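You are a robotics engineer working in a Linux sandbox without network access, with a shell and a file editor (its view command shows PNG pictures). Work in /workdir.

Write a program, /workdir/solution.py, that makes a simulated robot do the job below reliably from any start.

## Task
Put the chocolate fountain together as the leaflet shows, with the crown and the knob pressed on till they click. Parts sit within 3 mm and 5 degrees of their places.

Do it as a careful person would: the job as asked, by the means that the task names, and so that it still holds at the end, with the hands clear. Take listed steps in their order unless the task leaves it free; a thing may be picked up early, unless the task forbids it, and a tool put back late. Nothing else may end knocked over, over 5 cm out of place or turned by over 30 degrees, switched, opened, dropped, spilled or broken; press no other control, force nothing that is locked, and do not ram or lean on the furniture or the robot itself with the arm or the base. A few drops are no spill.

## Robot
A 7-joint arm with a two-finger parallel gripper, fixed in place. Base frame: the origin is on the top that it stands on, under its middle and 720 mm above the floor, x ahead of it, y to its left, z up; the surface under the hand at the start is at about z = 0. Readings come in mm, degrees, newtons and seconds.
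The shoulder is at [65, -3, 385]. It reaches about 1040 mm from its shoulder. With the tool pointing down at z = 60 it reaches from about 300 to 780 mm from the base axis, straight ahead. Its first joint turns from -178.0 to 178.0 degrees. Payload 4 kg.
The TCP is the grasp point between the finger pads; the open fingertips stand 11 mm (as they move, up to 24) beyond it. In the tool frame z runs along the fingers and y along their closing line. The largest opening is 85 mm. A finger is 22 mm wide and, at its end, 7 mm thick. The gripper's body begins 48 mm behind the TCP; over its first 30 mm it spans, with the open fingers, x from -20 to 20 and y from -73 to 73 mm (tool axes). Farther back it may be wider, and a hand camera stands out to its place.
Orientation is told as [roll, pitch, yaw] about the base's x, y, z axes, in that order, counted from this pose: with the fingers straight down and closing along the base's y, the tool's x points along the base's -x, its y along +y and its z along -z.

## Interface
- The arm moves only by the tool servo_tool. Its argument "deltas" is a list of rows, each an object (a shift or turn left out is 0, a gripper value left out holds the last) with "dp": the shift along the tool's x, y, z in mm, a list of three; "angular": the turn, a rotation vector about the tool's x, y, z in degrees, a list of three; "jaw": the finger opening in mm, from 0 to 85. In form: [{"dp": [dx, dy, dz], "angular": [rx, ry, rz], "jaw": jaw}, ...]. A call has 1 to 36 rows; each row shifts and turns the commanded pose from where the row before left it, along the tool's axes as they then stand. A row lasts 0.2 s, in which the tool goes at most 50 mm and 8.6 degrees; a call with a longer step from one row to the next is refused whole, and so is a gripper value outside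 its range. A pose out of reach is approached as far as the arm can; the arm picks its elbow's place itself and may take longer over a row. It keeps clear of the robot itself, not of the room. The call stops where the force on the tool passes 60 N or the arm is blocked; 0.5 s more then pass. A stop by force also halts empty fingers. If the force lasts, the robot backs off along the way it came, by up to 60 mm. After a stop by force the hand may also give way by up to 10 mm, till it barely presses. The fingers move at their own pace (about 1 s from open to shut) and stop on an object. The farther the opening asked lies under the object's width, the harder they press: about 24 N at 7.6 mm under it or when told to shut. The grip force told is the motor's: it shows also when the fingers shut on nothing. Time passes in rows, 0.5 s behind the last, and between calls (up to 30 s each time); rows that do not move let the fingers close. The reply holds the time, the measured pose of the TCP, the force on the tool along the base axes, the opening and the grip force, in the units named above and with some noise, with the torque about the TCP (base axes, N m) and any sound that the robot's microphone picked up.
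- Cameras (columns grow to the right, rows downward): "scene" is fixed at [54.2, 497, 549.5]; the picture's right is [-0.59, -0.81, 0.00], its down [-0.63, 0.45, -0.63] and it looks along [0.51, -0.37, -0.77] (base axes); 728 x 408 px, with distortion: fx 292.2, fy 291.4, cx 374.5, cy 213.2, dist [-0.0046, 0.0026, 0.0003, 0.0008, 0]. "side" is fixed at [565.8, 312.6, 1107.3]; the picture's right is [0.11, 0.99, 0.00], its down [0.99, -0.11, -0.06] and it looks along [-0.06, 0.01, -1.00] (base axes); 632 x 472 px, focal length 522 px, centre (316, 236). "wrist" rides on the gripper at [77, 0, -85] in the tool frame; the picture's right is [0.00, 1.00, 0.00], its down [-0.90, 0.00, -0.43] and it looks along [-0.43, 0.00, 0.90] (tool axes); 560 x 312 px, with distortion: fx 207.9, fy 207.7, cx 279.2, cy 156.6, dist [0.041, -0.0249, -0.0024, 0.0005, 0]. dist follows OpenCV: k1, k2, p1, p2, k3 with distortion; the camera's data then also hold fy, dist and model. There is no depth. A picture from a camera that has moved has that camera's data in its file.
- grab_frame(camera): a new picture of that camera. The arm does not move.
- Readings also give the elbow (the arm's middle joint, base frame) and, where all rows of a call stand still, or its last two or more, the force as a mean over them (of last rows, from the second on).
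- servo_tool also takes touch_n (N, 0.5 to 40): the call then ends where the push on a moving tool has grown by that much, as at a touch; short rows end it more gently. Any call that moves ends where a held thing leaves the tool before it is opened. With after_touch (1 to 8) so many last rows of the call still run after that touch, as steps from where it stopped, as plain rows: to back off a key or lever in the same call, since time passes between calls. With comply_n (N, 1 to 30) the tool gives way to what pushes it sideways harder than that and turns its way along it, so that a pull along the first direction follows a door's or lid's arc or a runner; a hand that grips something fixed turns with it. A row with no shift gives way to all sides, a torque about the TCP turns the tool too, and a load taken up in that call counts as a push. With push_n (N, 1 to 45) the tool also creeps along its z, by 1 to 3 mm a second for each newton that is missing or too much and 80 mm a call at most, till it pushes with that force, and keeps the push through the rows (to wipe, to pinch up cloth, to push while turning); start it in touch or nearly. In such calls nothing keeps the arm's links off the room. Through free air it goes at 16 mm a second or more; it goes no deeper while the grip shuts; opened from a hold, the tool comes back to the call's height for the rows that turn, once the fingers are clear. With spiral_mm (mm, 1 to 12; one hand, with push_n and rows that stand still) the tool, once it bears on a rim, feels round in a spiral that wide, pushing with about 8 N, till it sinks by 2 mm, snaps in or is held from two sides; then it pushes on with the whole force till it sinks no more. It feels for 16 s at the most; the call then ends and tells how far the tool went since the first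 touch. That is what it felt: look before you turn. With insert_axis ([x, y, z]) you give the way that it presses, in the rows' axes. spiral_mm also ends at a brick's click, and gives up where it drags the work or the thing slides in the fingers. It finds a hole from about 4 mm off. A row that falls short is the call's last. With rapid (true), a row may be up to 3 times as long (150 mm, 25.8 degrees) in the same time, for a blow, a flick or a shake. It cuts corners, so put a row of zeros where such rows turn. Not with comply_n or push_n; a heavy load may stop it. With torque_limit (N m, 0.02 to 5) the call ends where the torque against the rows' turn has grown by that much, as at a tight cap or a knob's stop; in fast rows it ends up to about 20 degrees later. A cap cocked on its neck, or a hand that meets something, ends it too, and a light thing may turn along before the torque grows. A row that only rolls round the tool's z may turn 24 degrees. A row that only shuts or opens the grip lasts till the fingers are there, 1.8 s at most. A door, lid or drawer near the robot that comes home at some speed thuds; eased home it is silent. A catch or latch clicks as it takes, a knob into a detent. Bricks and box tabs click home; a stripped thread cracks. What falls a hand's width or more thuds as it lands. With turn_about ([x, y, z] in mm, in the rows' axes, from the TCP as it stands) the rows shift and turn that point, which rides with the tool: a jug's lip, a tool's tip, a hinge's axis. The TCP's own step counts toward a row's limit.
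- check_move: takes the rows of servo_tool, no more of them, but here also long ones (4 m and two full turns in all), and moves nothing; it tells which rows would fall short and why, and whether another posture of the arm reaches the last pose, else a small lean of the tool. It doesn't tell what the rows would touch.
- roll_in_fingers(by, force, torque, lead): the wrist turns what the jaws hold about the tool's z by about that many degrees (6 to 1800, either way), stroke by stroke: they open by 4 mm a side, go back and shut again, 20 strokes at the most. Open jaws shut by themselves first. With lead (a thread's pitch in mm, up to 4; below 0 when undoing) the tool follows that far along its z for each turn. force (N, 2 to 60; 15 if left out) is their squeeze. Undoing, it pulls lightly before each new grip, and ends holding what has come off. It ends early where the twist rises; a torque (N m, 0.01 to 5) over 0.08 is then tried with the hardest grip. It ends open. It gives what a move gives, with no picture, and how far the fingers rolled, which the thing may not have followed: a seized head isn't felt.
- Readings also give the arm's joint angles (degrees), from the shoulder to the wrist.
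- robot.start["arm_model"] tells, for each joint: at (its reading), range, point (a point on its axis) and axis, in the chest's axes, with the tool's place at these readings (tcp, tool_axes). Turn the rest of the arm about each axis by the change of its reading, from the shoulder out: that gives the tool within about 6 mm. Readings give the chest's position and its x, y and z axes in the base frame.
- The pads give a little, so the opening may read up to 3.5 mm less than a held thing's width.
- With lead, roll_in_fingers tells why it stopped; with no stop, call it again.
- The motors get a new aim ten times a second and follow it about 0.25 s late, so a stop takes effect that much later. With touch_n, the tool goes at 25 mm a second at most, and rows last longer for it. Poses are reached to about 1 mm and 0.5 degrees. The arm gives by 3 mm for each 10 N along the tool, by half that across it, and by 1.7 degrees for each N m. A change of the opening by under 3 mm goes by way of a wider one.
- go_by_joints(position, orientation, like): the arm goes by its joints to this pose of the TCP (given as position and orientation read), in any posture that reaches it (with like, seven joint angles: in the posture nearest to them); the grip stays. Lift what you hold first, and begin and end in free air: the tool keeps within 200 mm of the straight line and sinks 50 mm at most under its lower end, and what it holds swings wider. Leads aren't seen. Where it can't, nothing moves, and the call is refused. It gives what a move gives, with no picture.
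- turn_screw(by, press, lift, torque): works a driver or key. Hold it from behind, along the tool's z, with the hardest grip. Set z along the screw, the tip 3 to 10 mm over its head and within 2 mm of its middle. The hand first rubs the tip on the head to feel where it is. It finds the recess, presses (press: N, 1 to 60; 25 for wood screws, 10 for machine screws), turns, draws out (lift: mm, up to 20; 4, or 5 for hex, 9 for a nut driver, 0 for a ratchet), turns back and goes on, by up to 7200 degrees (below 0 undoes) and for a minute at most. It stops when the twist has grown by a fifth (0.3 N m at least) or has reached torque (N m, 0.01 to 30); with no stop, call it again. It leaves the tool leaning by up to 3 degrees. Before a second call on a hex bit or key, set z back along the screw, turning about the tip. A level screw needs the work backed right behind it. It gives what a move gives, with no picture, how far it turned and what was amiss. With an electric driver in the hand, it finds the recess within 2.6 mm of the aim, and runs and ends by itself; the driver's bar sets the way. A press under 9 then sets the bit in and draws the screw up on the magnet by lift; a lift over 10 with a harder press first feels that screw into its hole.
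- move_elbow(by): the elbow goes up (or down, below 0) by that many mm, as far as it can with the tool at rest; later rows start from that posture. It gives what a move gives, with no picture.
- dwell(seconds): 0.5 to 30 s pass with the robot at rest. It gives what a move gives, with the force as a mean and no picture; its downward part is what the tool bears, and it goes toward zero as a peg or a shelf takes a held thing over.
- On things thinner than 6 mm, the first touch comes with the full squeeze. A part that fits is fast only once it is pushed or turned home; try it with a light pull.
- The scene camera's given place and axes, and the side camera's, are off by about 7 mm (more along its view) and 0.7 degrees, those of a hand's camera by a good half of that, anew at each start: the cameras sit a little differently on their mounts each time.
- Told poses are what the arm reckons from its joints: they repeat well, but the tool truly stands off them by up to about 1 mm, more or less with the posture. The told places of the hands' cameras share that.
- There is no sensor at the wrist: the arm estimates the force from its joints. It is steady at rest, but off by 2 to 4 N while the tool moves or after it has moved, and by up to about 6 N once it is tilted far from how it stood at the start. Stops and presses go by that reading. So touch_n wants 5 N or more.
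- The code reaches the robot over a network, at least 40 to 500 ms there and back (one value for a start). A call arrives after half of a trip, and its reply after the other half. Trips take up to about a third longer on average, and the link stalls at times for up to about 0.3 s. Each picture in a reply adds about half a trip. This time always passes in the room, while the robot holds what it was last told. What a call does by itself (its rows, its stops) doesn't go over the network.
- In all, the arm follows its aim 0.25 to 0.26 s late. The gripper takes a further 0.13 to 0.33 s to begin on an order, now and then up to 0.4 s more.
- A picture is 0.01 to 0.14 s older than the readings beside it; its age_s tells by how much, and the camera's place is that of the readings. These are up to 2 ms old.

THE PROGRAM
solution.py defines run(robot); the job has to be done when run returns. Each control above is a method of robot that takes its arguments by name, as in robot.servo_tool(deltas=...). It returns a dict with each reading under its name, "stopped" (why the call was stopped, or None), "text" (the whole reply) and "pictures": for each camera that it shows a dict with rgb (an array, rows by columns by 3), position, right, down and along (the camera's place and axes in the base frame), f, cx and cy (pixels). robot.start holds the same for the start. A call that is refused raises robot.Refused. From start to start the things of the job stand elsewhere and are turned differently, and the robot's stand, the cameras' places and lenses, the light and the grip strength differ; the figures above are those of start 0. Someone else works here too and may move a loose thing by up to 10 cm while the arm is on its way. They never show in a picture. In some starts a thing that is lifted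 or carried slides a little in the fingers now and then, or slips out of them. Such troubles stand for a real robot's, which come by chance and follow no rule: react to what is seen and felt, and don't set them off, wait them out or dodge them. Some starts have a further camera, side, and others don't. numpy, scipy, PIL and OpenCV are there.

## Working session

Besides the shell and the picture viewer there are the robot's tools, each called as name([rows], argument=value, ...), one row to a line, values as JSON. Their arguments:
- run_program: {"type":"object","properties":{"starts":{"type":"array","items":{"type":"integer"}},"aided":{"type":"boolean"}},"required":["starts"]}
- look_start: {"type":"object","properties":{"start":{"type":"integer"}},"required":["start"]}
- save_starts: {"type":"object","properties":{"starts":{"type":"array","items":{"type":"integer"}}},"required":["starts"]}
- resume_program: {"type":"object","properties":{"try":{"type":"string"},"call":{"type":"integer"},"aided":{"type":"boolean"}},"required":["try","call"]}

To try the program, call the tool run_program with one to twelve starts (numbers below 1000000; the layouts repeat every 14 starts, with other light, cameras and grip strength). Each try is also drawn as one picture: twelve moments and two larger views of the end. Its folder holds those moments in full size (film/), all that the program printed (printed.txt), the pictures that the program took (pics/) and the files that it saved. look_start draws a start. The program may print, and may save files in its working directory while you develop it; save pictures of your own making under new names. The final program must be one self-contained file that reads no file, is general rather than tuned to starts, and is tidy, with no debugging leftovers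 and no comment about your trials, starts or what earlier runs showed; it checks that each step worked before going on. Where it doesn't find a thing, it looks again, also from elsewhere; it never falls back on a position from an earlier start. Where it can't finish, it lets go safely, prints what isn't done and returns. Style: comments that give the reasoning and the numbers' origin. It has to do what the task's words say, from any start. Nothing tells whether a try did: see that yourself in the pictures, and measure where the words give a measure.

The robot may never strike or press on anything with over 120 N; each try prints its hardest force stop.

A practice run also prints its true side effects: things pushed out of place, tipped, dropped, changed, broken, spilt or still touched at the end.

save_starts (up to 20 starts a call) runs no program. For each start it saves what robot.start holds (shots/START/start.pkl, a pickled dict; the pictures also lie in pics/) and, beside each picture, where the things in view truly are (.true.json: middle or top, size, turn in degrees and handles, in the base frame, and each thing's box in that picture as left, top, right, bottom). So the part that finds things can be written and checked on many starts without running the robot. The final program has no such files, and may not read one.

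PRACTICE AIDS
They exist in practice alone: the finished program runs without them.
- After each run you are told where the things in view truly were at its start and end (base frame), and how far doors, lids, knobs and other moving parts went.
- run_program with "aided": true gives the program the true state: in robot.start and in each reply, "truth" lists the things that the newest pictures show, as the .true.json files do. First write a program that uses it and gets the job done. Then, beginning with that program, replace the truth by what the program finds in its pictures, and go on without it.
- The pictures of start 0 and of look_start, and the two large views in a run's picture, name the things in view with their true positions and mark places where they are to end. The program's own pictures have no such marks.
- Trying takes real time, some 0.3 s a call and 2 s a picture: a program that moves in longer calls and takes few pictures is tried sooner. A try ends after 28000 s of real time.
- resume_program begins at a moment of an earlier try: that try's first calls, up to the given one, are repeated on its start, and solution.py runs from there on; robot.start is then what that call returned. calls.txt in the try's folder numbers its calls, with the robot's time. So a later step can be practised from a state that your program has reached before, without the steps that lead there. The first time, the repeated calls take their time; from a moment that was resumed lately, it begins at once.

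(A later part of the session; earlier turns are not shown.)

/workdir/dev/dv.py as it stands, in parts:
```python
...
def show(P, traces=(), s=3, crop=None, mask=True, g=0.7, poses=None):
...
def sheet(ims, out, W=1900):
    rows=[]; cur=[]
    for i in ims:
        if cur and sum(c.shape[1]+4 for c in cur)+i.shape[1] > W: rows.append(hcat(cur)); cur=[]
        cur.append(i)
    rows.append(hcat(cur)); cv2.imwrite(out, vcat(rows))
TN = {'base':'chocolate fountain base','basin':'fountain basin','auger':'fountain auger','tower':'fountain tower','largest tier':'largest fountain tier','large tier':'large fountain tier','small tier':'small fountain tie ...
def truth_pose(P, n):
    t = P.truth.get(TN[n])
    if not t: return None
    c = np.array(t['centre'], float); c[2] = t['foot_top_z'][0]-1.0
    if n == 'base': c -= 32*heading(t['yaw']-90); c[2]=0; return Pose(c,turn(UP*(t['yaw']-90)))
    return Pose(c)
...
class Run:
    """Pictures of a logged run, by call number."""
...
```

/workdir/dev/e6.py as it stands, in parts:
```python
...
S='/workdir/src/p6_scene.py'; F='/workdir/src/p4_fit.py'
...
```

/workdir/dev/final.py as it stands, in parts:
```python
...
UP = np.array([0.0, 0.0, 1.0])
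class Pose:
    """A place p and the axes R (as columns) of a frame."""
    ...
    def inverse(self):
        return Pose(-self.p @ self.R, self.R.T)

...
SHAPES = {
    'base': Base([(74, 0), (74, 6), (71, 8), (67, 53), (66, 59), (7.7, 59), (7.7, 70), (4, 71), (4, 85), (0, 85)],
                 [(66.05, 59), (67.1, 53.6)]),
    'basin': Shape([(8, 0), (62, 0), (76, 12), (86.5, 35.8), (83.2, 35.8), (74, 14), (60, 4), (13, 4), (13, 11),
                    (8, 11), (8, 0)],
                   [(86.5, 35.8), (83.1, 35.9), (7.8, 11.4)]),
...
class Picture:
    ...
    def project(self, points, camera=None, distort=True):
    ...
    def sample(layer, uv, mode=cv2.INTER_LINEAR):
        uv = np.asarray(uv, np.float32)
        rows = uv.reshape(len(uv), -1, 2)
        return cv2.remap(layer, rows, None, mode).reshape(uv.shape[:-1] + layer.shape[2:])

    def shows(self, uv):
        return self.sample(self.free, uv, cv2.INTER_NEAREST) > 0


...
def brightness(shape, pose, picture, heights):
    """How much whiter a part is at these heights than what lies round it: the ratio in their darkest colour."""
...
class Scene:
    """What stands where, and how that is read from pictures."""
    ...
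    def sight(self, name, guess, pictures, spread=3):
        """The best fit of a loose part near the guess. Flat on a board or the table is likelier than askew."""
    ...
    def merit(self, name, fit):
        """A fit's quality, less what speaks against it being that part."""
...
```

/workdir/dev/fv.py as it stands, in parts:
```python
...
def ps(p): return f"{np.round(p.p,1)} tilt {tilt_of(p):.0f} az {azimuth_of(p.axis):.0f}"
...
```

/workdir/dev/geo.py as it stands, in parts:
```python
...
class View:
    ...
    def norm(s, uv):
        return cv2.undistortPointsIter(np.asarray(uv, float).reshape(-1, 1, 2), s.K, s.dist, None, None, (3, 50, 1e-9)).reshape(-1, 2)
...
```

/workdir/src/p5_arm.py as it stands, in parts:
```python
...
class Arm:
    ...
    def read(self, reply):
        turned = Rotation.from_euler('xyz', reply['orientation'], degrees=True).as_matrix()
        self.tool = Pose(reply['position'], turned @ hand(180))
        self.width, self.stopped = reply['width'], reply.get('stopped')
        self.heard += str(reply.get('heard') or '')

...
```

run_program(starts=[304,308,309,310,311,312], aided=true)

```text
start 304: the program ran to its end; ended at 662 s after 381 calls; force stops 0; side effects: none; picture: runs/038_start304/film.png
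truly, at the start (base frame, mm): chocolate fountain base middle [442.0, 350.0, 43.0], turned 104.0 degrees; fountain basin middle [370.0, 54.0, 27.0], turned 91.0 degrees; fountain auger middle [515.0, 35.0, 92.0], turned 91.0 degrees; fountain tower middle [517.0, -36.0, 92.0], turned 91.0 degrees; largest fountain tier middle [343.0, 611.0, 22.0], turned 90.0 degrees; large fountain tier middle [489.0, 738.0, 22.0], turned 90.0 degrees; small fountain tier middle [488.0, 600.0, 22.0], turned 90.0 degrees; smallest fountain tier middle [339.0, 751.0, 22.0], turned 90.0 degrees; fountain crown middle [514.0, 100.0, 21.0], turned 91.0 degrees; control knob middle [513.0, 167.0, 19.0], turned 91.0 degrees; blue drying board middle [415.0, 55.0, 12.0], turned 91.0 degrees; leaflet middle [117.0, 465.0, 133.0], turned 100.0 degrees
truly, at the end (base frame, mm): chocolate fountain base middle [442.0, 350.0, 43.0], turned 104.0 degrees; fountain basin middle [411.0, 342.0, 78.0], turned 141.0 degrees; fountain auger middle [411.0, 342.0, 155.0], turned 103.0 degrees; fountain tower middle [411.0, 342.0, 147.0], turned 134.0 degrees; largest fountain tier middle [343.0, 611.0, 22.0], turned 90.0 degrees; large fountain tier middle [489.0, 738.0, 22.0], turned 90.0 degrees; small fountain tier middle [488.0, 600.0, 22.0], turned 90.0 degrees; smallest fountain tier middle [339.0, 751.0, 22.0], turned 90.0 degrees; fountain crown middle [514.0, 100.0, 21.0], turned 91.0 degrees; control knob middle [513.0, 167.0, 19.0], turned 91.0 degrees; leaflet middle [117.0, 465.0, 133.0], turned 100.0 degrees; blue drying board middle [415.0, 55.0, 12.0], turned 91.0 degrees
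Fitting the auger: the auger slipped out of the fingers.
look_for auger 73
Fitting the auger: the auger had to be picked up first.
look_for auger 114
Fitting the auger: the auger had to be picked up first.
look_for auger 160
Fitting the auger: the auger is nowhere to be seen.
look_for auger 226
5/72/0 -> -1/72/1 | -9/72/0 -> 1/72/0 | 3/72/0 -> -2/72/1 | -9/72/1 -> 0/72/0 base 104.0
pressed -1/72/0
The fountain is put together.
b-0 a11 a11 a2 <1.4> t0 | calls 381 sim 662

start 308: the program ran to its end; ended at 485 s after 268 calls; force stops 0; side effects: none; picture: runs/038_start308/film.png
truly, at the start (base frame, mm): chocolate fountain base middle [380.0, 332.0, 43.0], turned 81.0 degrees; fountain basin middle [370.0, 55.0, 27.0], turned 90.0 degrees; fountain auger middle [515.0, 33.0, 92.0], turned 90.0 degrees; fountain tower middle [515.0, -38.0, 92.0], turned 90.0 degrees; largest fountain tier middle [345.0, 573.0, 22.0], turned 97.0 degrees; large fountain tier middle [474.0, 718.0, 22.0], turned 97.0 degrees; small fountain tier middle [491.0, 581.0, 22.0], turned 97.0 degrees; smallest fountain tier middle [324.0, 712.0, 22.0], turned 97.0 degrees; fountain crown middle [515.0, 98.0, 21.0], turned 90.0 degrees; control knob middle [515.0, 165.0, 19.0], turned 90.0 degrees; leaflet middle [106.0, 423.0, 133.0], turned 88.0 degrees; teal drying board middle [408.0, 641.0, 5.0], turned 97.0 degrees
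truly, at the end (base frame, mm): chocolate fountain base middle [380.0, 332.0, 43.0], turned 81.0 degrees; fountain basin middle [348.0, 336.0, 78.0], turned 120.0 degrees; fountain auger middle [348.0, 337.0, 155.0], turned 81.0 degrees; fountain tower middle [348.0, 336.0, 147.0], turned 141.0 degrees; largest fountain tier middle [345.0, 573.0, 22.0], turned 97.0 degrees; large fountain tier middle [474.0, 718.0, 22.0], turned 97.0 degrees; small fountain tier middle [491.0, 581.0, 22.0], turned 97.0 degrees; smallest fountain tier middle [324.0, 712.0, 22.0], turned 97.0 degrees; fountain crown middle [515.0, 98.0, 21.0], turned 90.0 degrees; control knob middle [515.0, 165.0, 19.0], turned 90.0 degrees; leaflet middle [106.0, 423.0, 133.0], turned 88.0 degrees; blue drying board middle [415.0, 55.0, 12.0], turned 90.0 degrees; teal drying board middle [408.0, 641.0, 5.0], turned 97.0 degrees
Fitting the auger: the auger slipped out of the fingers.
look_for auger 72
Fitting the auger: the auger had to be picked up first.
look_for auger 110
Fitting the auger: the auger slipped out of the fingers.
look_for auger 158
7/72/0 -> 1/72/0 | -10/72/0 -> 1/72/0 | 4/72/0 -> -1/72/1 | -11/72/0 -> 0/72/0 base 81.0
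pressed 0/72/0
The fountain is put together.
b1 a9 a10 a0 <1.3> t1 | calls 268 sim 485

start 309: the program ran to its end; ended at 328 s after 164 calls; force stops 0; side effects: none; picture: runs/038_start309/film.png
truly, at the start (base frame, mm): chocolate fountain base middle [410.0, 362.0, 43.0], turned 60.0 degrees; fountain basin middle [369.0, 46.0, 27.0], turned 93.0 degrees; fountain auger middle [515.0, 31.0, 92.0], turned 93.0 degrees; fountain tower middle [519.0, -40.0, 92.0], turned 93.0 degrees; largest fountain tier middle [345.0, 601.0, 22.0], turned 87.0 degrees; large fountain tier middle [496.0, 722.0, 22.0], turned 87.0 degrees; small fountain tier middle [489.0, 584.0, 22.0], turned 87.0 degrees; smallest fountain tier middle [347.0, 741.0, 22.0], turned 87.0 degrees; fountain crown middle [512.0, 96.0, 21.0], turned 93.0 degrees; control knob middle [509.0, 163.0, 19.0], turned 93.0 degrees; blue drying board middle [414.0, 48.0, 12.0], turned 93.0 degrees
truly, at the end (base frame, mm): chocolate fountain base middle [410.0, 362.0, 43.0], turned 60.0 degrees; fountain basin middle [382.0, 378.0, 78.0], turned 65.0 degrees; fountain auger middle [382.0, 378.0, 155.0], turned 60.0 degrees; fountain tower middle [382.0, 377.0, 147.0], turned 147.0 degrees; largest fountain tier middle [345.0, 601.0, 22.0], turned 87.0 degrees; large fountain tier middle [496.0, 722.0, 22.0], turned 87.0 degrees; small fountain tier middle [489.0, 584.0, 22.0], turned 87.0 degrees; smallest fountain tier middle [347.0, 741.0, 22.0], turned 87.0 degrees; fountain crown middle [512.0, 96.0, 21.0], turned 93.0 degrees; control knob middle [509.0, 163.0, 19.0], turned 93.0 degrees; leaflet middle [137.0, 477.0, 133.0], turned 94.0 degrees; teal drying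 board middle [418.0, 658.0, 5.0], turned 87.0 degrees
look_for basin 23
-1/72/0 -> 1/72/0 | -12/72/0 -> -1/72/0 | 2/72/0 -> 2/72/0 | -11/72/0 -> 0/72/0 base 60.0
pressed 0/72/0
The fountain is put together.
b1 a0 <1.0> t1 | calls 164 sim 328

start 310: the program ran to its end; ended at 317 s after 173 calls; force stops 0; side effects: none; picture: runs/038_start310/film.png
truly, at the start (base frame, mm): chocolate fountain base middle [420.0, 346.0, 43.0], turned 71.0 degrees; fountain basin middle [369.0, 53.0, 27.0], turned 93.0 degrees; fountain auger middle [514.0, 38.0, 92.0], turned 93.0 degrees; fountain tower middle [518.0, -32.0, 92.0], turned 93.0 degrees; largest fountain tier middle [327.0, 602.0, 22.0], turned 84.0 degrees; large fountain tier middle [484.0, 714.0, 22.0], turned 84.0 degrees; small fountain tier middle [470.0, 577.0, 22.0], turned 84.0 degrees; smallest fountain tier middle [336.0, 741.0, 22.0], turned 84.0 degrees; fountain crown middle [511.0, 103.0, 21.0], turned 93.0 degrees; control knob middle [508.0, 170.0, 19.0], turned 93.0 degrees; leaflet middle [108.0, 450.0, 133.0], turned 88.0 degrees; teal drying board middle [403.0, 654.0, 5.0], turned 84.0 degrees
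truly, at the end (base frame, mm): chocolate fountain base middle [420.0, 346.0, 43.0], turned 71.0 degrees; fountain basin middle [389.0, 357.0, 78.0], turned 111.0 degrees; fountain auger middle [390.0, 356.0, 155.0], turned 70.0 degrees; fountain tower middle [389.0, 357.0, 147.0], turned 148.0 degrees; largest fountain tier middle [327.0, 602.0, 22.0], turned 84.0 degrees; large fountain tier middle [484.0, 714.0, 22.0], turned 84.0 degrees; small fountain tier middle [470.0, 577.0, 22.0], turned 84.0 degrees; smallest fountain tier middle [336.0, 741.0, 22.0], turned 84.0 degrees; fountain crown middle [511.0, 103.0, 21.0], turned 93.0 degrees; control knob middle [508.0, 170.0, 19.0], turned 93.0 degrees; leaflet middle [108.0, 450.0, 133.0], turned 88.0 degrees; teal drying board middle [403.0, 654.0, 5.0], turned 84.0 degrees; blue drying board middle [413.0, 56.0, 12.0], turned 93.0 degrees
Fitting the basin: the basin slipped out of the fingers.
look_for basin 47
-1/72/1 -> 1/72/1 | -13/72/1 -> -2/72/1 | 1/72/1 -> 3/72/1 | -12/72/1 -> -1/72/1 base 71.0
pressed -1/72/0
The fountain is put together.
b0 a-0 <0.8> t0 | calls 173 sim 317

start 311: the program ran to its end; ended at 286 s after 138 calls; force stops 0; side effects: none; picture: runs/038_start311/film.png
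truly, at the start (base frame, mm): chocolate fountain base middle [421.0, 366.0, 43.0], turned 86.0 degrees; fountain basin middle [366.0, 46.0, 27.0], turned 99.0 degrees; fountain auger middle [513.0, 46.0, 92.0], turned 99.0 degrees; fountain tower middle [523.0, -25.0, 92.0], turned 99.0 degrees; largest fountain tier middle [339.0, 602.0, 22.0], turned 90.0 degrees; large fountain tier middle [484.0, 730.0, 22.0], turned 90.0 degrees; small fountain tier middle [484.0, 592.0, 22.0], turned 90.0 degrees; smallest fountain tier middle [334.0, 742.0, 22.0], turned 90.0 degrees; fountain crown middle [503.0, 110.0, 21.0], turned 99.0 degrees; control knob middle [493.0, 176.0, 19.0], turned 99.0 degrees; blue drying board middle [410.0, 53.0, 12.0], turned 99.0 degrees
truly, at the end (base frame, mm): chocolate fountain base middle [421.0, 366.0, 43.0], turned 86.0 degrees; fountain basin middle [388.0, 369.0, 78.0], turned 128.0 degrees; fountain auger middle [389.0, 369.0, 155.0], turned 84.0 degrees; fountain tower middle [388.0, 370.0, 147.0], turned 149.0 degrees; largest fountain tier middle [339.0, 602.0, 22.0], turned 90.0 degrees; large fountain tier middle [484.0, 730.0, 22.0], turned 90.0 degrees; small fountain tier middle [484.0, 592.0, 22.0], turned 90.0 degrees; smallest fountain tier middle [334.0, 742.0, 22.0], turned 90.0 degrees; fountain crown middle [503.0, 110.0, 21.0], turned 99.0 degrees; control knob middle [493.0, 176.0, 19.0], turned 99.0 degrees; leaflet middle [99.0, 402.0, 133.0], turned 99.0 degrees; teal drying board middle [409.0, 662.0, 5.0], turned 90.0 degrees; blue drying board middle [410.0, 53.0, 12.0], turned 99.0 degrees
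-1/72/0 -> -2/72/0 | -11/72/0 -> -2/72/0 | 1/72/0 -> -1/72/0 | -11/72/0 -> -3/72/0 base 86.0
pressed -3/72/0
The fountain is put together.
b-1 a0 <1.2> t1 | calls 138 sim 286

start 312: the program ran to its end; ended at 300 s after 139 calls; force stops 0; side effects: none; picture: runs/038_start312/film.png
truly, at the start (base frame, mm): chocolate fountain base middle [412.0, 363.0, 43.0], turned 61.0 degrees; fountain basin middle [361.0, 41.0, 27.0], turned 96.0 degrees; fountain auger middle [507.0, 34.0, 92.0], turned 96.0 degrees; fountain tower middle [515.0, -36.0, 92.0], turned 96.0 degrees; largest fountain tier middle [336.0, 582.0, 22.0], turned 88.0 degrees; large fountain tier middle [485.0, 705.0, 22.0], turned 88.0 degrees; small fountain tier middle [481.0, 568.0, 22.0], turned 88.0 degrees; smallest fountain tier middle [336.0, 722.0, 22.0], turned 88.0 degrees; fountain crown middle [501.0, 99.0, 21.0], turned 96.0 degrees; control knob middle [493.0, 166.0, 19.0], turned 96.0 degrees; leaflet middle [107.0, 408.0, 133.0], turned 88.0 degrees; blue drying board middle [406.0, 46.0, 12.0], turned 96.0 degrees; teal drying board middle [408.0, 640.0, 5.0], turned 88.0 degrees
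truly, at the end (base frame, mm): chocolate fountain base middle [412.0, 363.0, 43.0], turned 61.0 degrees; fountain basin middle [384.0, 379.0, 78.0], turned 106.0 degrees; fountain auger middle [384.0, 379.0, 155.0], turned 60.0 degrees; fountain tower middle [385.0, 379.0, 147.0], turned 147.0 degrees; largest fountain tier middle [336.0, 582.0, 22.0], turned 88.0 degrees; large fountain tier middle [485.0, 705.0, 22.0], turned 88.0 degrees; small fountain tier middle [481.0, 568.0, 22.0], turned 88.0 degrees; smallest fountain tier middle [336.0, 722.0, 22.0], turned 88.0 degrees; fountain crown middle [501.0, 99.0, 21.0], turned 96.0 degrees; control knob middle [493.0, 166.0, 19.0], turned 96.0 degrees; leaflet middle [107.0, 408.0, 133.0], turned 88.0 degrees; teal drying board middle [408.0, 640.0, 5.0], turned 88.0 degrees
0/72/0 -> -1/72/0 | -12/72/0 -> -2/72/0 | 1/72/0 -> 1/72/0 | -12/72/0 -> -1/72/0 base 61.0
pressed -2/72/0
The fountain is put together.
b-1 a-0 <0.8> t-0 | calls 139 sim 300
```

```bash
cd /workdir && grep -n -E "TROUBLE|LOOK_FOR|CANDID|PICKED|TAKEN|PUT_BACK|HEARD|FETCH|grip " runs/038_start304/log.txt | cut -c1-260 | sed -n 6,70p
```

```text
136:  #65 grip 0 w9.9 g28.3 moved[0.2 0.0 0.2] F[0 -1 0]
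138:TAKEN auger Way(azimuth=0, lean=0, hold=140, width=9.6, cost=0, past=(), roll=0) [-0.2 0.0 164.6] tilt[0.2 0.1]
141:  #69 grip 27.9 w28.2 g0.0 moved[0.0 0.0 0.0] F[1 -1 -1]
142:TROUBLE the auger slipped out of the fingers
149:LOOK_FOR auger
156:CANDIDATES auger ['0.65 [367.1 99.8 21.1] tilt[-24.2 51.9]', '0.42 [301.2 250.4 17.7] tilt[20.7 -53.4]', '0.36 [296.8 248.1 6.1] tilt[21.9 -52.9]']  TRUE[332.0 175.0] z[3.0, 39.0] yaw-245.0 tilt90
164:CANDIDATES auger ['0.69 [367.0 99.8 20.7] tilt[-24.3 51.9]']  TRUE[332.0 175.0] z[3.0, 39.0] yaw-245.0 tilt90
165:PICKED auger True [367.0 99.8 20.7] tilt[-24.3 51.9]  TRUE[332.0 175.0] z[3.0, 39.0] yaw-245.0 tilt90
166:FETCH auger
183:  #99 grip 0 w16.6 g28.3 moved[0.0 0.0 0.0] F[-1 -1 -1]
185:PUT_BACK
193:  #109 grip 34.6 w34.6 g0.1 moved[0.2 -0.1 0.9] F[-1 -0 -1]
195:TROUBLE the auger had to be picked up first
202:LOOK_FOR auger
209:CANDIDATES auger ['0.56 [295.5 41.9 20.3] tilt[56.4 10.0]', '0.22 [407.7 342.2 73.1] tilt[-15.9 0.3]']  TRUE[377.0 56.0] z[4.0, 39.0] yaw10.0 tilt90
217:CANDIDATES auger ['0.53 [295.2 41.3 19.5] tilt[56.4 10.3]']  TRUE[377.0 56.0] z[4.0, 39.0] yaw10.0 tilt90
223:CANDIDATES auger []  TRUE[377.0 56.0] z[4.0, 39.0] yaw10.0 tilt90
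224:PICKED auger True [295.2 41.3 19.5] tilt[56.4 10.3]  TRUE[377.0 56.0] z[4.0, 39.0] yaw10.0 tilt90
225:FETCH auger
238:  #145 grip 0 w9.6 g27.5 moved[0.0 0.0 0.0] F[-2 0 -0]
240:PUT_BACK
248:  #155 grip 27.6 w27.5 g0.0 moved[0.1 0.0 0.4] F[1 -1 3]
250:TROUBLE the auger had to be picked up first
257:LOOK_FOR auger
264:CANDIDATES auger ['0.74 [369.4 52.8 7.9] tilt[0.0 0.0]']  TRUE[369.0 53.0] z[9.0, 175.0] yaw15.0 tilt0
272:CANDIDATES auger ['0.29 [416.0 343.4 73.5] tilt[-0.9 -0.1]']  TRUE[369.0 53.0] z[9.0, 175.0] yaw15.0 tilt0
273:PICKED auger False [369.7 54.5 11.5] tilt[-0.1 -0.1]  TRUE[369.0 53.0] z[9.0, 175.0] yaw15.0 tilt0
287:CANDIDATES auger ['0.68 [369.5 52.8 8.1] tilt[0.0 0.0]']  TRUE[369.0 53.0] z[9.0, 175.0] yaw15.0 tilt0
295:CANDIDATES auger ['0.30 [415.7 341.5 71.5] tilt[5.3 0.4]']  TRUE[369.0 53.0] z[9.0, 175.0] yaw15.0 tilt0
296:PICKED auger False [369.7 54.5 11.5] tilt[-0.1 -0.1]  TRUE[369.0 53.0] z[9.0, 175.0] yaw15.0 tilt0
310:CANDIDATES auger ['0.68 [369.6 53.0 8.0] tilt[0.0 0.0]', '0.24 [413.6 344.6 73.3] tilt[4.2 -16.8]']  TRUE[369.0 53.0] z[9.0, 175.0] yaw15.0 tilt0
318:CANDIDATES auger ['0.24 [413.2 341.0 71.8] tilt[11.4 12.1]']  TRUE[369.0 53.0] z[9.0, 175.0] yaw15.0 tilt0
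324:CANDIDATES auger ['0.22 [365.8 307.5 12.6] tilt[22.0 22.3]']  TRUE[369.0 53.0] z[9.0, 175.0] yaw15.0 tilt0
325:PICKED auger False [369.7 54.5 11.5] tilt[-0.1 -0.1]  TRUE[369.0 53.0] z[9.0, 175.0] yaw15.0 tilt0
326:TROUBLE the auger is nowhere to be seen
333:LOOK_FOR auger
340:CANDIDATES auger ['0.73 [369.7 52.9 8.1] tilt[0.0 0.0]']  TRUE[369.0 53.0] z[9.0, 175.0] yaw15.0 tilt0
348:CANDIDATES auger ['0.27 [393.1 68.7 7.5] tilt[-12.4 -8.1]', '0.25 [415.6 344.8 74.9] tilt[-1.0 -0.4]']  TRUE[369.0 53.0] z[9.0, 175.0] yaw15.0 tilt0
349:PICKED auger False [369.7 54.5 11.5] tilt[-0.1 -0.1]  TRUE[369.0 53.0] z[9.0, 175.0] yaw15.0 tilt0
363:CANDIDATES auger ['0.66 [369.4 53.0 8.1] tilt[0.0 0.0]']  TRUE[369.0 53.0] z[9.0, 175.0] yaw15.0 tilt0
371:CANDIDATES auger ['0.28 [415.6 341.9 71.9] tilt[4.7 6.1]']  TRUE[369.0 53.0] z[9.0, 175.0] yaw15.0 tilt0
372:PICKED auger False [369.7 54.5 11.5] tilt[-0.1 -0.1]  TRUE[369.0 53.0] z[9.0, 175.0] yaw15.0 tilt0
386:CANDIDATES auger ['0.69 [369.4 52.8 8.0] tilt[0.0 0.0]']  TRUE[369.0 53.0] z[9.0, 175.0] yaw15.0 tilt0
394:CANDIDATES auger ['0.72 [369.4 53.0 8.1] tilt[0.0 0.0]', '0.25 [415.2 341.8 72.2] tilt[5.0 6.2]']  TRUE[369.0 53.0] z[9.0, 175.0] yaw15.0 tilt0
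395:PICKED auger True [369.4 53.0 8.1] tilt[0.0 0.0]  TRUE[369.0 53.0] z[9.0, 175.0] yaw15.0 tilt0
396:FETCH auger
417:  #293 grip 0 w9.6 g27.5 moved[-0.1 0.0 0.0] F[0 0 -1]
419:TAKEN auger Way(azimuth=0, lean=0, hold=140, width=9.6, cost=0, past=(), roll=0) [0.7 0.0 164.0] tilt[-0.1 0.0]
493:  #342 grip 27.6 w27.5 g0.0 moved[0.0 -0.1 -0.1] F[-0 1 -2]
502:FETCH tower
523:  #360 grip 0 w33.9 g28.1 moved[0.3 0.1 0.5] F[0 1 1]
525:TAKEN tower Way(azimuth=0, lean=0, hold=138, width=33.9, cost=0, past=(), roll=0) [0.3 0.0 161.3] tilt[-0.2 0.1]
570:  #378 grip 51.9 w52.5 g0.1 moved[-0.4 0.2 0.0] F[0 -0 -1]
```

```bash
cd /workdir && sed -n 257,273p runs/038_start304/log.txt | cut -c1-200; sed -n 386,395p runs/038_start304/log.txt | cut -c1-200; cat dev/dv.py; grep -n "def brightness" -B2 -A45 src/p4_fit.py
```

```text
LOOK_FOR auger
  #161 t326 step[-6.8 -395.1 -0.2] {'pace': 48, 'jaw': 85} p[428.1 -47.2 279.4] err[-0.4 -0.4 1.4] [0.4 -0.1 -0.3] F[0 -0 -1] w85.1  [-0 12 12 121 -11 39 30]
  #162 LOOK
  #163 t327 step[-18.7 108.7 -1.4] {'pace': 48, 'jaw': 85} p[410.0 62.8 278.0] err[0.6 1.3 0.0] [-0.3 -0.2 0.3] F[0 -1 -0] w85.1  [17 10 8 124 -2 36 3]
  #164 LOOK
  #165 t329 step[-19.8 107.1 0.0] {'pace': 48, 'jaw': 85} p[389.7 170.0 277.0] err[-0.5 0.1 -1.0] [-0.2 0.3 0.3] F[-0 -2 -1] w85.1  [34 12 4 120 4 38 -22]
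  #166 LOOK
CANDIDATES auger ['0.74 [369.4 52.8 7.9] tilt[0.0 0.0]']  TRUE[369.0 53.0] z[9.0, 175.0] yaw15.0 tilt0
  #168 t336 step[7.3 -66.7 1.0] {'pace': 48, 'jaw': 85} p[397.0 102.5 278.8] err[-0.0 -0.8 0.8] [0.3 -0.1 -0.3] F[0 -1 0] w85.1  
  #169 t338 step[0.0 0.8 -35.9] {'touch': 10} p[397.2 103.8 243.1] err[0.2 0.5 0.2] [-0.3 -0.1 -0.3] F[-0 0 -1] w84.8  
  #170 LOOK
  #171 t339 step[0.0 0.0 34.9] {'pace': 48} p[396.9 103.3 278.2] err[-0.3 -0.5 0.2] [0.0 -0.2 -0.0] F[0 0 -1] w85.1  
  #172 t341 step[15.8 -88.6 -0.2] {'pace': 48, 'jaw': 85} p[413.4 14.3 277.6] err[0.7 -0.4 -0.4] [0.1 0.4 0.2] F[0 0 0] w85.1  
  #173 t343 step[-0.7 0.4 -34.7] {'touch': 10} p[412.4 14.8 242.5] err[-0.3 0.1 -0.4] [0.1 0.0 0.2] F[-1 -1 -0] w85.1  
  #174 LOOK
CANDIDATES auger ['0.29 [416.0 343.4 73.5] tilt[-0.9 -0.1]']  TRUE[369.0 53.0] z[9.0, 175.0] yaw15.0 tilt0
PICKED auger False [369.7 54.5 11.5] tilt[-0.1 -0.1]  TRUE[369.0 53.0] z[9.0, 175.0] yaw15.0 tilt0
CANDIDATES auger ['0.69 [369.4 52.8 8.0] tilt[0.0 0.0]']  TRUE[369.0 53.0] z[9.0, 175.0] yaw15.0 tilt0
  #276 t518 step[28.3 -578.4 0.1] {'pace': 48, 'jaw': 85} p[397.6 104.9 275.7] err[0.5 1.6 -2.3] [0.2 0.0 -0.1] F[-1 1 -0] w84.8  [29 16 15 115 -6 50 -1]
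  #277 t520 step[-0.5 -1.6 -32.7] {'touch': 10} p[397.5 102.7 244.0] err[0.4 -0.6 1.0] [0.3 0.1 -0.2] F[-0 1 -1] w84.8  
  #278 LOOK
  #279 t521 step[0.0 0.0 34.0] {'pace': 48} p[397.4 103.4 277.9] err[-0.1 0.7 -0.1] [0.0 -0.1 0.1] F[-0 0 -1] w85.1  
  #280 t522 step[15.3 -88.7 0.1] {'pace': 48, 'jaw': 85} p[413.3 14.2 277.5] err[0.6 -0.5 -0.5] [-0.2 -0.0 -0.1] F[0 1 -2] w85.1  
  #281 t524 step[-0.6 0.5 -34.5] {'touch': 10} p[412.1 15.1 243.2] err[-0.6 0.4 0.2] [-0.3 -0.1 -0.1] F[0 1 0] w85.1  
  #282 LOOK
CANDIDATES auger ['0.72 [369.4 53.0 8.1] tilt[0.0 0.0]', '0.25 [415.2 341.8 72.2] tilt[5.0 6.2]']  TRUE[369.0 53.0] z[9.0, 175.0] yaw15.0 tilt0
PICKED auger True [369.4 53.0 8.1] tilt[0.0 0.0]  TRUE[369.0 53.0] z[9.0, 175.0] yaw15.0 tilt0
import pickle, glob, sys, os
for _f in sorted(glob.glob('/workdir/src/p[1-6]*.py')): exec(compile(open(_f).read(), _f, 'exec'))
E0 = np.array([0.84,-2.34,1.59,-0.16,0.38,0.08])
def load(f, mount=np.zeros(6), w=None):
    d = pickle.load(open(f, 'rb'))
    pic = d['pic']
    if 'p' in d and 'R' in d: tool = Pose(d['p'], d['R'])
    else:
        M = np.array([pic['right'], pic['down'], pic['along']]).T
        Mt = np.array([[0,1,0],[-0.9,0,-0.43],[-0.43,0,0.9]]).T; Mt/=np.linalg.norm(Mt,axis=0)
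        R = M@Mt.T; tool = Pose(pic['position']-R@[76.7,-0.2,-83.7], R)
    P = Picture(pic, tool, w or d.get('w') or 85, mount); P.raw = pic['rgb']; P.truth = {t['name']: t for t in d.get('truth') or []}; P.name = f.split('/')[-1][:-4]
    return P
def show(P, traces=(), s=3, crop=None, mask=True, g=0.7, poses=None):
    im = cv2.resize((255*(P.raw[:,:,::-1]/255.)**g).astype(np.uint8), None, fx=s, fy=s, interpolation=cv2.INTER_CUBIC)
    if mask:
        m = cv2.resize(P.free, None, fx=s, fy=s, interpolation=cv2.INTER_NEAREST)
        cs,_ = cv2.findContours(m, cv2.RETR_LIST, cv2.CHAIN_APPROX_SIMPLE); cv2.drawContours(im, cs, -1, (0,200,255), 1)
    for t in traces:
        if not len(t.uv): continue
        off, m = t.match(np.zeros(len(t.uv)), 1.0)
        for (u,v),o,mm in zip(t.uv,off,m):
            cv2.circle(im, (int(((u+.5)*s-.5)*16), int(((v+.5)*s-.5)*16)), 20, (0,255,0) if mm>0.3 and abs(o)<0.8 else (0,0,255), -1, cv2.LINE_AA, 4)
    if crop == 'auto' and any(len(t.uv) for t in traces):
        uv = np.concatenate([t.uv for t in traces]); a = np.maximum(uv.min(0)-10,0).astype(int); b = (uv.max(0)+10).astype(int)
        im = im[a[1]*s:b[1]*s, a[0]*s:b[0]*s]
    im = im[::-1, ::-1].copy(); cv2.putText(im, P.name, (4,14), 0, 0.5, (0,255,255), 1)
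    return im
def hcat(ims):
    h = max(i.shape[0] for i in ims); return np.hstack([np.pad(i, ((0, h - i.shape[0]), (0, 4), (0, 0))) for i in ims])
def vcat(ims):
    w = max(i.shape[1] for i in ims); return np.vstack([np.pad(i, ((0, 4), (0, w - i.shape[1]), (0, 0))) for i in ims])
def sheet(ims, out, W=1900):
    rows=[]; cur=[]
    for i in ims:
        if cur and sum(c.shape[1]+4 for c in cur)+i.shape[1] > W: rows.append(hcat(cur)); cur=[]
        cur.append(i)
    rows.append(hcat(cur)); cv2.imwrite(out, vcat(rows))
TN = {'base':'chocolate fountain base','basin':'fountain basin','auger':'fountain auger','tower':'fountain tower','largest tier':'largest fountain tier','large tier':'large fountain tier','small tier':'small fountain tier','smallest tier':'smallest fountain tier','crown':'fountain crown','knob':'control knob'}
def truth_pose(P, n):
    t = P.truth.get(TN[n])
    if not t: return None
    c = np.array(t['centre'], float); c[2] = t['foot_top_z'][0]-1.0
    if n == 'base': c -= 32*heading(t['yaw']-90); c[2]=0; return Pose(c,turn(UP*(t['yaw']-90)))
    return Pose(c)
import json
class Run:
    """Pictures of a logged run, by call number."""
    def __init__(s, d):
        s.d = d if d.startswith('/') else '/workdir/runs/' + d
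        s.meta = pickle.load(open(s.d + '/meta.pkl', 'rb'))
        files = sorted(f for f in glob.glob(s.d + '/pics/*_wrist.png') if not f.endswith('000_wrist.png'))
        files.sort(key=lambda f: int(os.path.basename(f).split('_')[0]))
        pass
        s.files = {m['n']: f for m, f in zip(s.meta, files)}; s.by = {m['n']: m for m in s.meta}
        s.mount = s.meta[-1]['mount']
    def __getitem__(s, n):
        m = s.by[n]; f = s.files[n]; pic = json.load(open(f[:-3] + 'json'))
        pic = pic.get('camera_data', pic); pic['rgb'] = cv2.imread(f)[:, :, ::-1].copy()
        P = Picture(pic, Pose(*m['tool']), m['w'], s.mount); P.raw = pic['rgb']; P.truth = {t['name']: t for t in m['truth']}; P.name = f'{os.path.basename(s.d)} {n}'; P.m = m
        return P
149-
150-
151:def brightness(shape, pose, picture, heights):
152-    """How much whiter a part is at these heights than what lies round it: the ratio in their darkest colour."""
153-    eye = pose.inverse()(picture.camera.p)
154-    across = np.cross(UP, eye) / max(np.hypot(eye[0], eye[1]), 1e-6)
155-    middle = heights[:, None] * UP
156-    levels = []
157-    for offsets in (np.array([-2, 0, 2]), np.array([-1, 1]) * (shape.radius + 6)):
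158-        uv = picture.project(pose(middle[:, None] + offsets[:, None] * across)).reshape(-1, 2)
159-        levels.append(picture.sample(picture.rgb, uv)[picture.shows(uv)].min(1))
160-    return np.percentile(levels[0], 25) / np.median(levels[1]) if min(map(len, levels)) > 3 else 0.0
161-
162-
163-def darkness(shape, pose, picture):
164-    """How light a part is in its brightest colour, as a share of the picture's usual level."""
165-    uv = picture.project(pose(shape.skin[~shape.hides(shape.skin, pose.inverse()(picture.camera.p))]))
166-    levels = picture.sample(picture.rgb, uv)[picture.shows(uv)].max(1)
167-    return np.median(levels) if len(levels) > 3 else 1.0
168-
169-
170-def hue_spread(shape, pose, picture):
171-    """How much the hue (the logarithm of red over blue) changes along a part's axis; 1 if most of it is hidden."""
172-    uv = picture.project(pose(np.linspace(0.05, 0.95, 24)[:, None] * shape.height * UP))
173-    red, _, blue = picture.sample(picture.rgb, uv)[picture.shows(uv)].T + 0.05
174-    return np.ptp(np.percentile(np.log(red / blue), (10, 90))) if len(red) > 12 else 1.0
175-
176-
177-def board_turn(pictures, near):
178-    """The direction of the blue board's sides (-45 to 45), from its outline seen from above."""
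179-    x, y = np.meshgrid(*[np.arange(-300, 300, 2.0)] * 2, indexing='ij')
180-    grid = near + np.stack([x, y, 0 * x], -1)
181-    votes = np.zeros(grid.shape[:2])
182-    for picture in pictures:
183-        uv = picture.project(grid)
184-        red, green, blue = picture.sample(picture.rgb, uv).transpose(2, 0, 1)
185-        votes += picture.shows(uv) * np.where((blue > 1.4 * red) & (blue > 1.15 * green), 1, -1)
186-    mask = cv2.morphologyEx((votes > 0).astype(np.uint8), cv2.MORPH_OPEN, np.ones((5, 5), np.uint8))
187-    outlines, _ = cv2.findContours(mask, cv2.RETR_EXTERNAL, cv2.CHAIN_APPROX_NONE)
188-    if not outlines:
189-        return 0.0  # the auger's turn is then found by feel
190-    return wrap(-cv2.minAreaRect(max(outlines, key=cv2.contourArea))[2], 90)
191-
192-
193-def best_views(shape, pose, pictures):
194-    """The one or two pictures that show a part at that pose largest and most completely."""
195-    worth = [Trace(shape, pose, p, 0).share ** 2 / np.linalg.norm(pose.p - p.camera.p) for p in pictures]
196-    return [pictures[k] for k in np.argsort(worth)[::-1][:2] if worth[k] > 0.6 * max(worth) > 0]
```

```bash
cd /workdir && cat > dev/t34.py <<'E'
exec(open('/workdir/dev/fv.py').read())
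r=Run('038_start304')
def scene_of(m):
    sc=Scene(); sc.base=Pose(*m['base']); sc.built=m['built']; sc.loose={n:Pose(*p) for n,p in m['loose'].items()}; return sc
ims=[]
for ns in ((170,174),(278,282),(162,164,166)):
    P=[r[n] for n in ns]; sc=scene_of(P[0].m)
    fit=sc.sight('auger',Pose([369.4,52.8,7.9]),P)
    print(ns,ps(fit.pose),round(fit.quality,2),round(fit.share,2),[round(brightness(SHAPES['auger'],fit.pose,p,np.linspace(0.3,1,12)*SHAPES['auger'].height),2) for p in P], sc.merit('auger',fit))
    if len(ns)==2: ims+=[show(p,[t],s=1.6,mask=False) if False else show(p,[t],s=2,mask=False) for p,t in zip(P,fit.traces)]
sheet(ims,'/workdir/v/a.png',2300)
E
python3 dev/t34.py
```

```text
(170, 174) [369.3  52.9   8.2] tilt 0 az 0 0.75 1.0 [np.float32(1.29), np.float32(1.25)] 0.0
(278, 282) [369.3  53.    8.1] tilt 0 az 0 0.72 1.0 [np.float32(1.31), np.float32(1.29)] 0.717902410370299
(162, 164, 166) [369.4  52.8   7.9] tilt 0 az 0 0.74 1.0 [np.float32(1.56), np.float32(1.32), np.float32(1.43)] 0.7381202345909197
```

View /workdir/v/a.png

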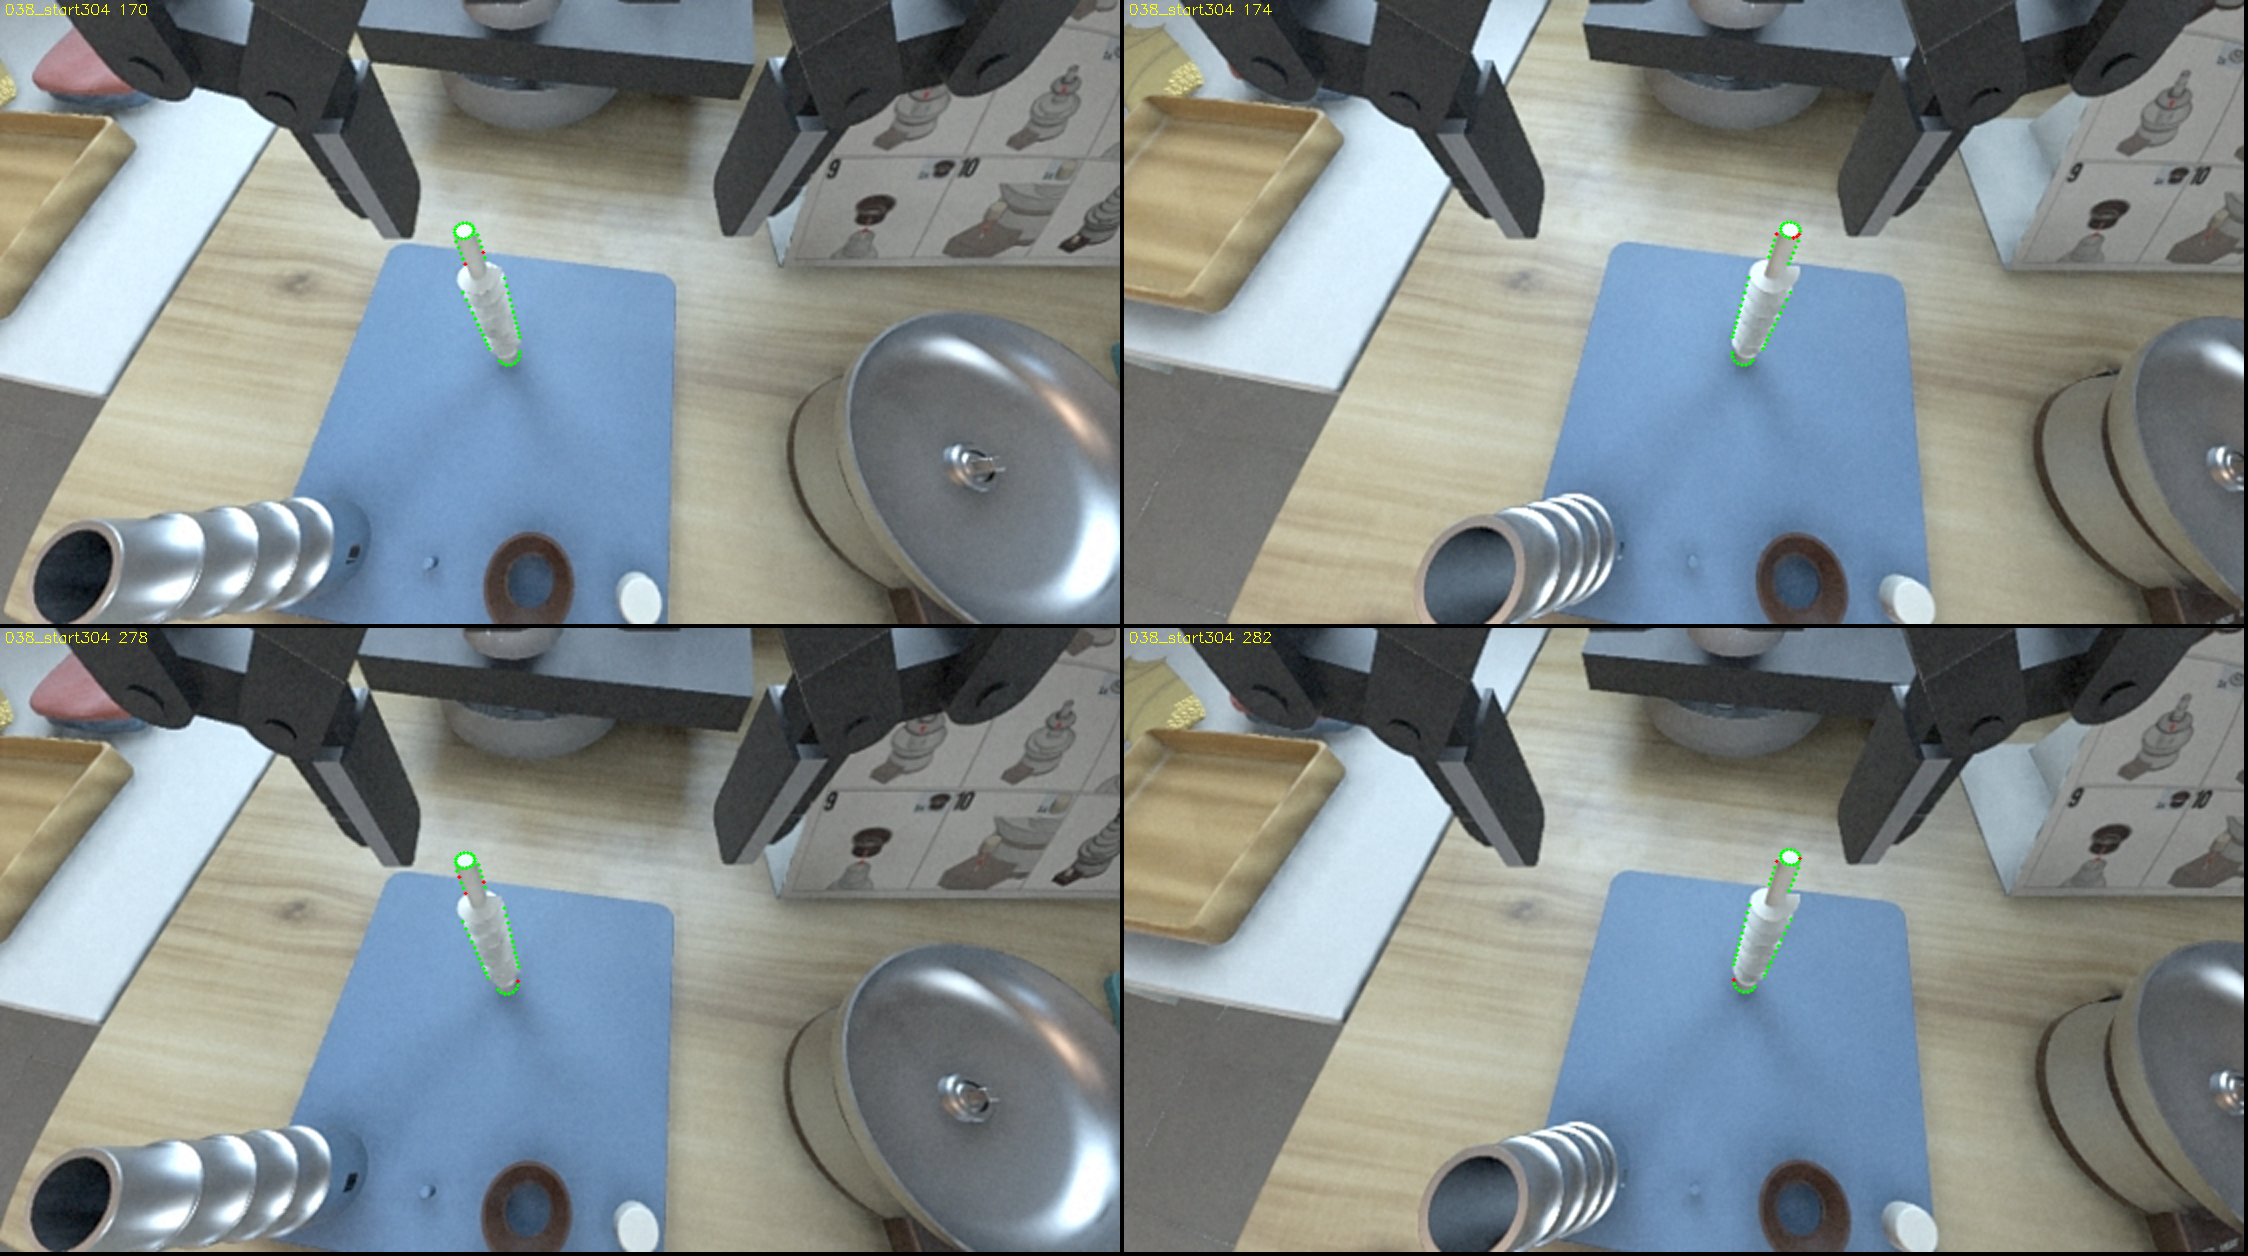

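```bash
cd /workdir && nproc && cat > dev/t35.py <<'E'
exec(open('/workdir/dev/fv.py').read())
from multiprocessing import Pool
def one(d):
    try: r=Run(d)
    except Exception: return []
    out=[]
    for m in r.meta:
        if m['n'] not in r.files or m['held'] in ('auger','knob'): continue
        tr={t['name']:t for t in m['truth']}
        want=[n for n in ('auger','knob') if TN[n] in tr and tr[TN[n]]['tilt']<3 and tr[TN[n]]['foot_top_z'][0]<12]
        if not want or m['tool'][0][2]<150: continue
        P=r[m['n']]
        for n in want:
            pose=truth_pose(P,n); S=SHAPES[n]
            sc=Scene(); sc.base=m['base'] and Pose(*m['base']); sc.built=m['built']; sc.loose={k:Pose(*p) for k,p in m['loose'].items()}
            if np.linalg.norm(pose.p-P.camera.p)>520: continue
            fit=sc.sight(n,pose,[P])
            if fit.share<0.8 or fit.quality<0.4: continue
            hs=[np.linspace(0.3,1,12),np.linspace(0.15,0.75,12),np.linspace(0.3,0.8,12)] if n=='auger' else [np.linspace(0.3,1,12),np.linspace(0.7,1,12),np.linspace(0.9,1,12)]
            out.append((d[5:],m['n'],n,round(tr[TN[n]]['foot_top_z'][0]),fit.quality,*[float(brightness(S,fit.pose,P,h*S.height)) for h in hs]))
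    return out
ds=[os.path.dirname(f)[len('/workdir/'):] for f in sorted(glob.glob('/workdir/runs/0[123]*/meta.pkl'))][-100:]
with Pool(os.cpu_count()) as p: res=sum(p.map(one,['/workdir/'+d for d in ds],1),[])
pickle.dump(res,open('/workdir/dev/bright.pkl','wb'))
for n in ('auger','knob'):
  for low in (0,1):
    a=np.array([x[5:] for x in res if x[2]==n and (x[3]<3)==low])
    if len(a): print(n,'table' if low else 'board',len(a)); print(np.round(np.percentile(a,[0,1,3,10,25,50],axis=0).T,2))
E
time timeout 560 python3 dev/t35.py
```

```text
2
auger board 625
[[0.36 0.9  1.06 1.29 1.5  1.84]
 [0.86 0.89 1.15 1.33 1.56 1.92]
 [0.83 0.91 1.08 1.3  1.53 1.89]]
auger table 14
[[1.55 1.59 1.66 1.85 1.96 2.13]
 [1.46 1.51 1.6  1.86 2.02 2.18]
 [1.49 1.54 1.62 1.85 1.95 2.15]]
knob board 3874
[[1.17 2.16 2.4  2.67 2.88 3.07]
 [1.79 2.14 2.37 2.65 2.84 3.02]
 [1.5  2.06 2.21 2.43 2.75 2.98]]
real	5m14.346s
user	6m37.620s
sys	0m13.633s
```

```bash
cd /workdir && cat > dev/t36.py <<'E'
exec(open('/workdir/dev/fv.py').read())
res=[]
for f in sorted(glob.glob('/workdir/runs/0[123]*/meta.pkl'))[-100:]:
    r=Run(os.path.dirname(f))
    for m in r.meta[2:5]:
        P=r[m['n']]; pose=truth_pose(P,'knob')
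        if pose is None or pose.p[2]>12: continue
        S=SHAPES['knob']; pose=Scene().sight('knob',pose,[P]).pose
        eye=pose.inverse()(P.camera.p); across=np.cross(UP,eye)/np.hypot(*eye[:2])
        lv=[]
        for hs in (np.linspace(0.3,1,12),np.linspace(0.9,1,12)):
            uv=P.project(pose((hs*S.height)[:,None,None]*UP+np.array([-2,0,2])[:,None]*across)).reshape(-1,2)
            v=P.sample(P.rgb,uv)[P.shows(uv)].min(1); lv.append(np.percentile(v,25) if len(v)>3 else np.nan)
        for q in ([560,250,0],[470,240,0],[320,235,0],[570,330,0]):
            uv=P.project(np.array(q)+np.array([[a,b,0] for a in (-8,0,8) for b in (-8,0,8)],float))
            if P.shows(uv).all(): res.append((f[14:26],m['n'],*(np.array(lv)/np.median(P.sample(P.rgb,uv).min(1)))))
a=np.array([x[2:] for x in res]); print(len(a)); print(np.round(np.nanpercentile(a,[0,1,3,10,25,50],axis=0).T,2))
print(sorted(res,key=lambda x:x[2])[:10])
E
time timeout 560 python3 dev/t36.py
```

```text
984
[[1.41 1.49 1.55 1.63 1.77 2.  ]
 [1.42 1.5  1.55 1.63 1.78 2.  ]]
[('022_start95/', 8, np.float32(1.40643), np.float32(1.4482856)), ('016_start45/', 10, np.float32(1.4127649), np.float32(1.4154558)), ('021_start101', 12, np.float32(1.4487671), np.float32(1.4397687)), ('021_start101', 10, np.float32(1.4522802), np.float32(1.459581)), ('018_start60/', 8, np.float32(1.4647701), np.float32(1.4772583)), ('021_start95/', 8, np.float32(1.4652543), np.float32(1.4863334)), ('016_start45/', 8, np.float32(1.4753138), np.float32(1.4864417)), ('018_start69/', 12, np.float32(1.4763069), np.float32(1.4684095)), ('019_start81/', 10, np.float32(1.4797873), np.float32(1.4694244)), ('016_start45/', 12, np.float32(1.4887854), np.float32(1.4854454))]
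real	0m19.608s
user	0m17.124s
sys	0m0.815s
```

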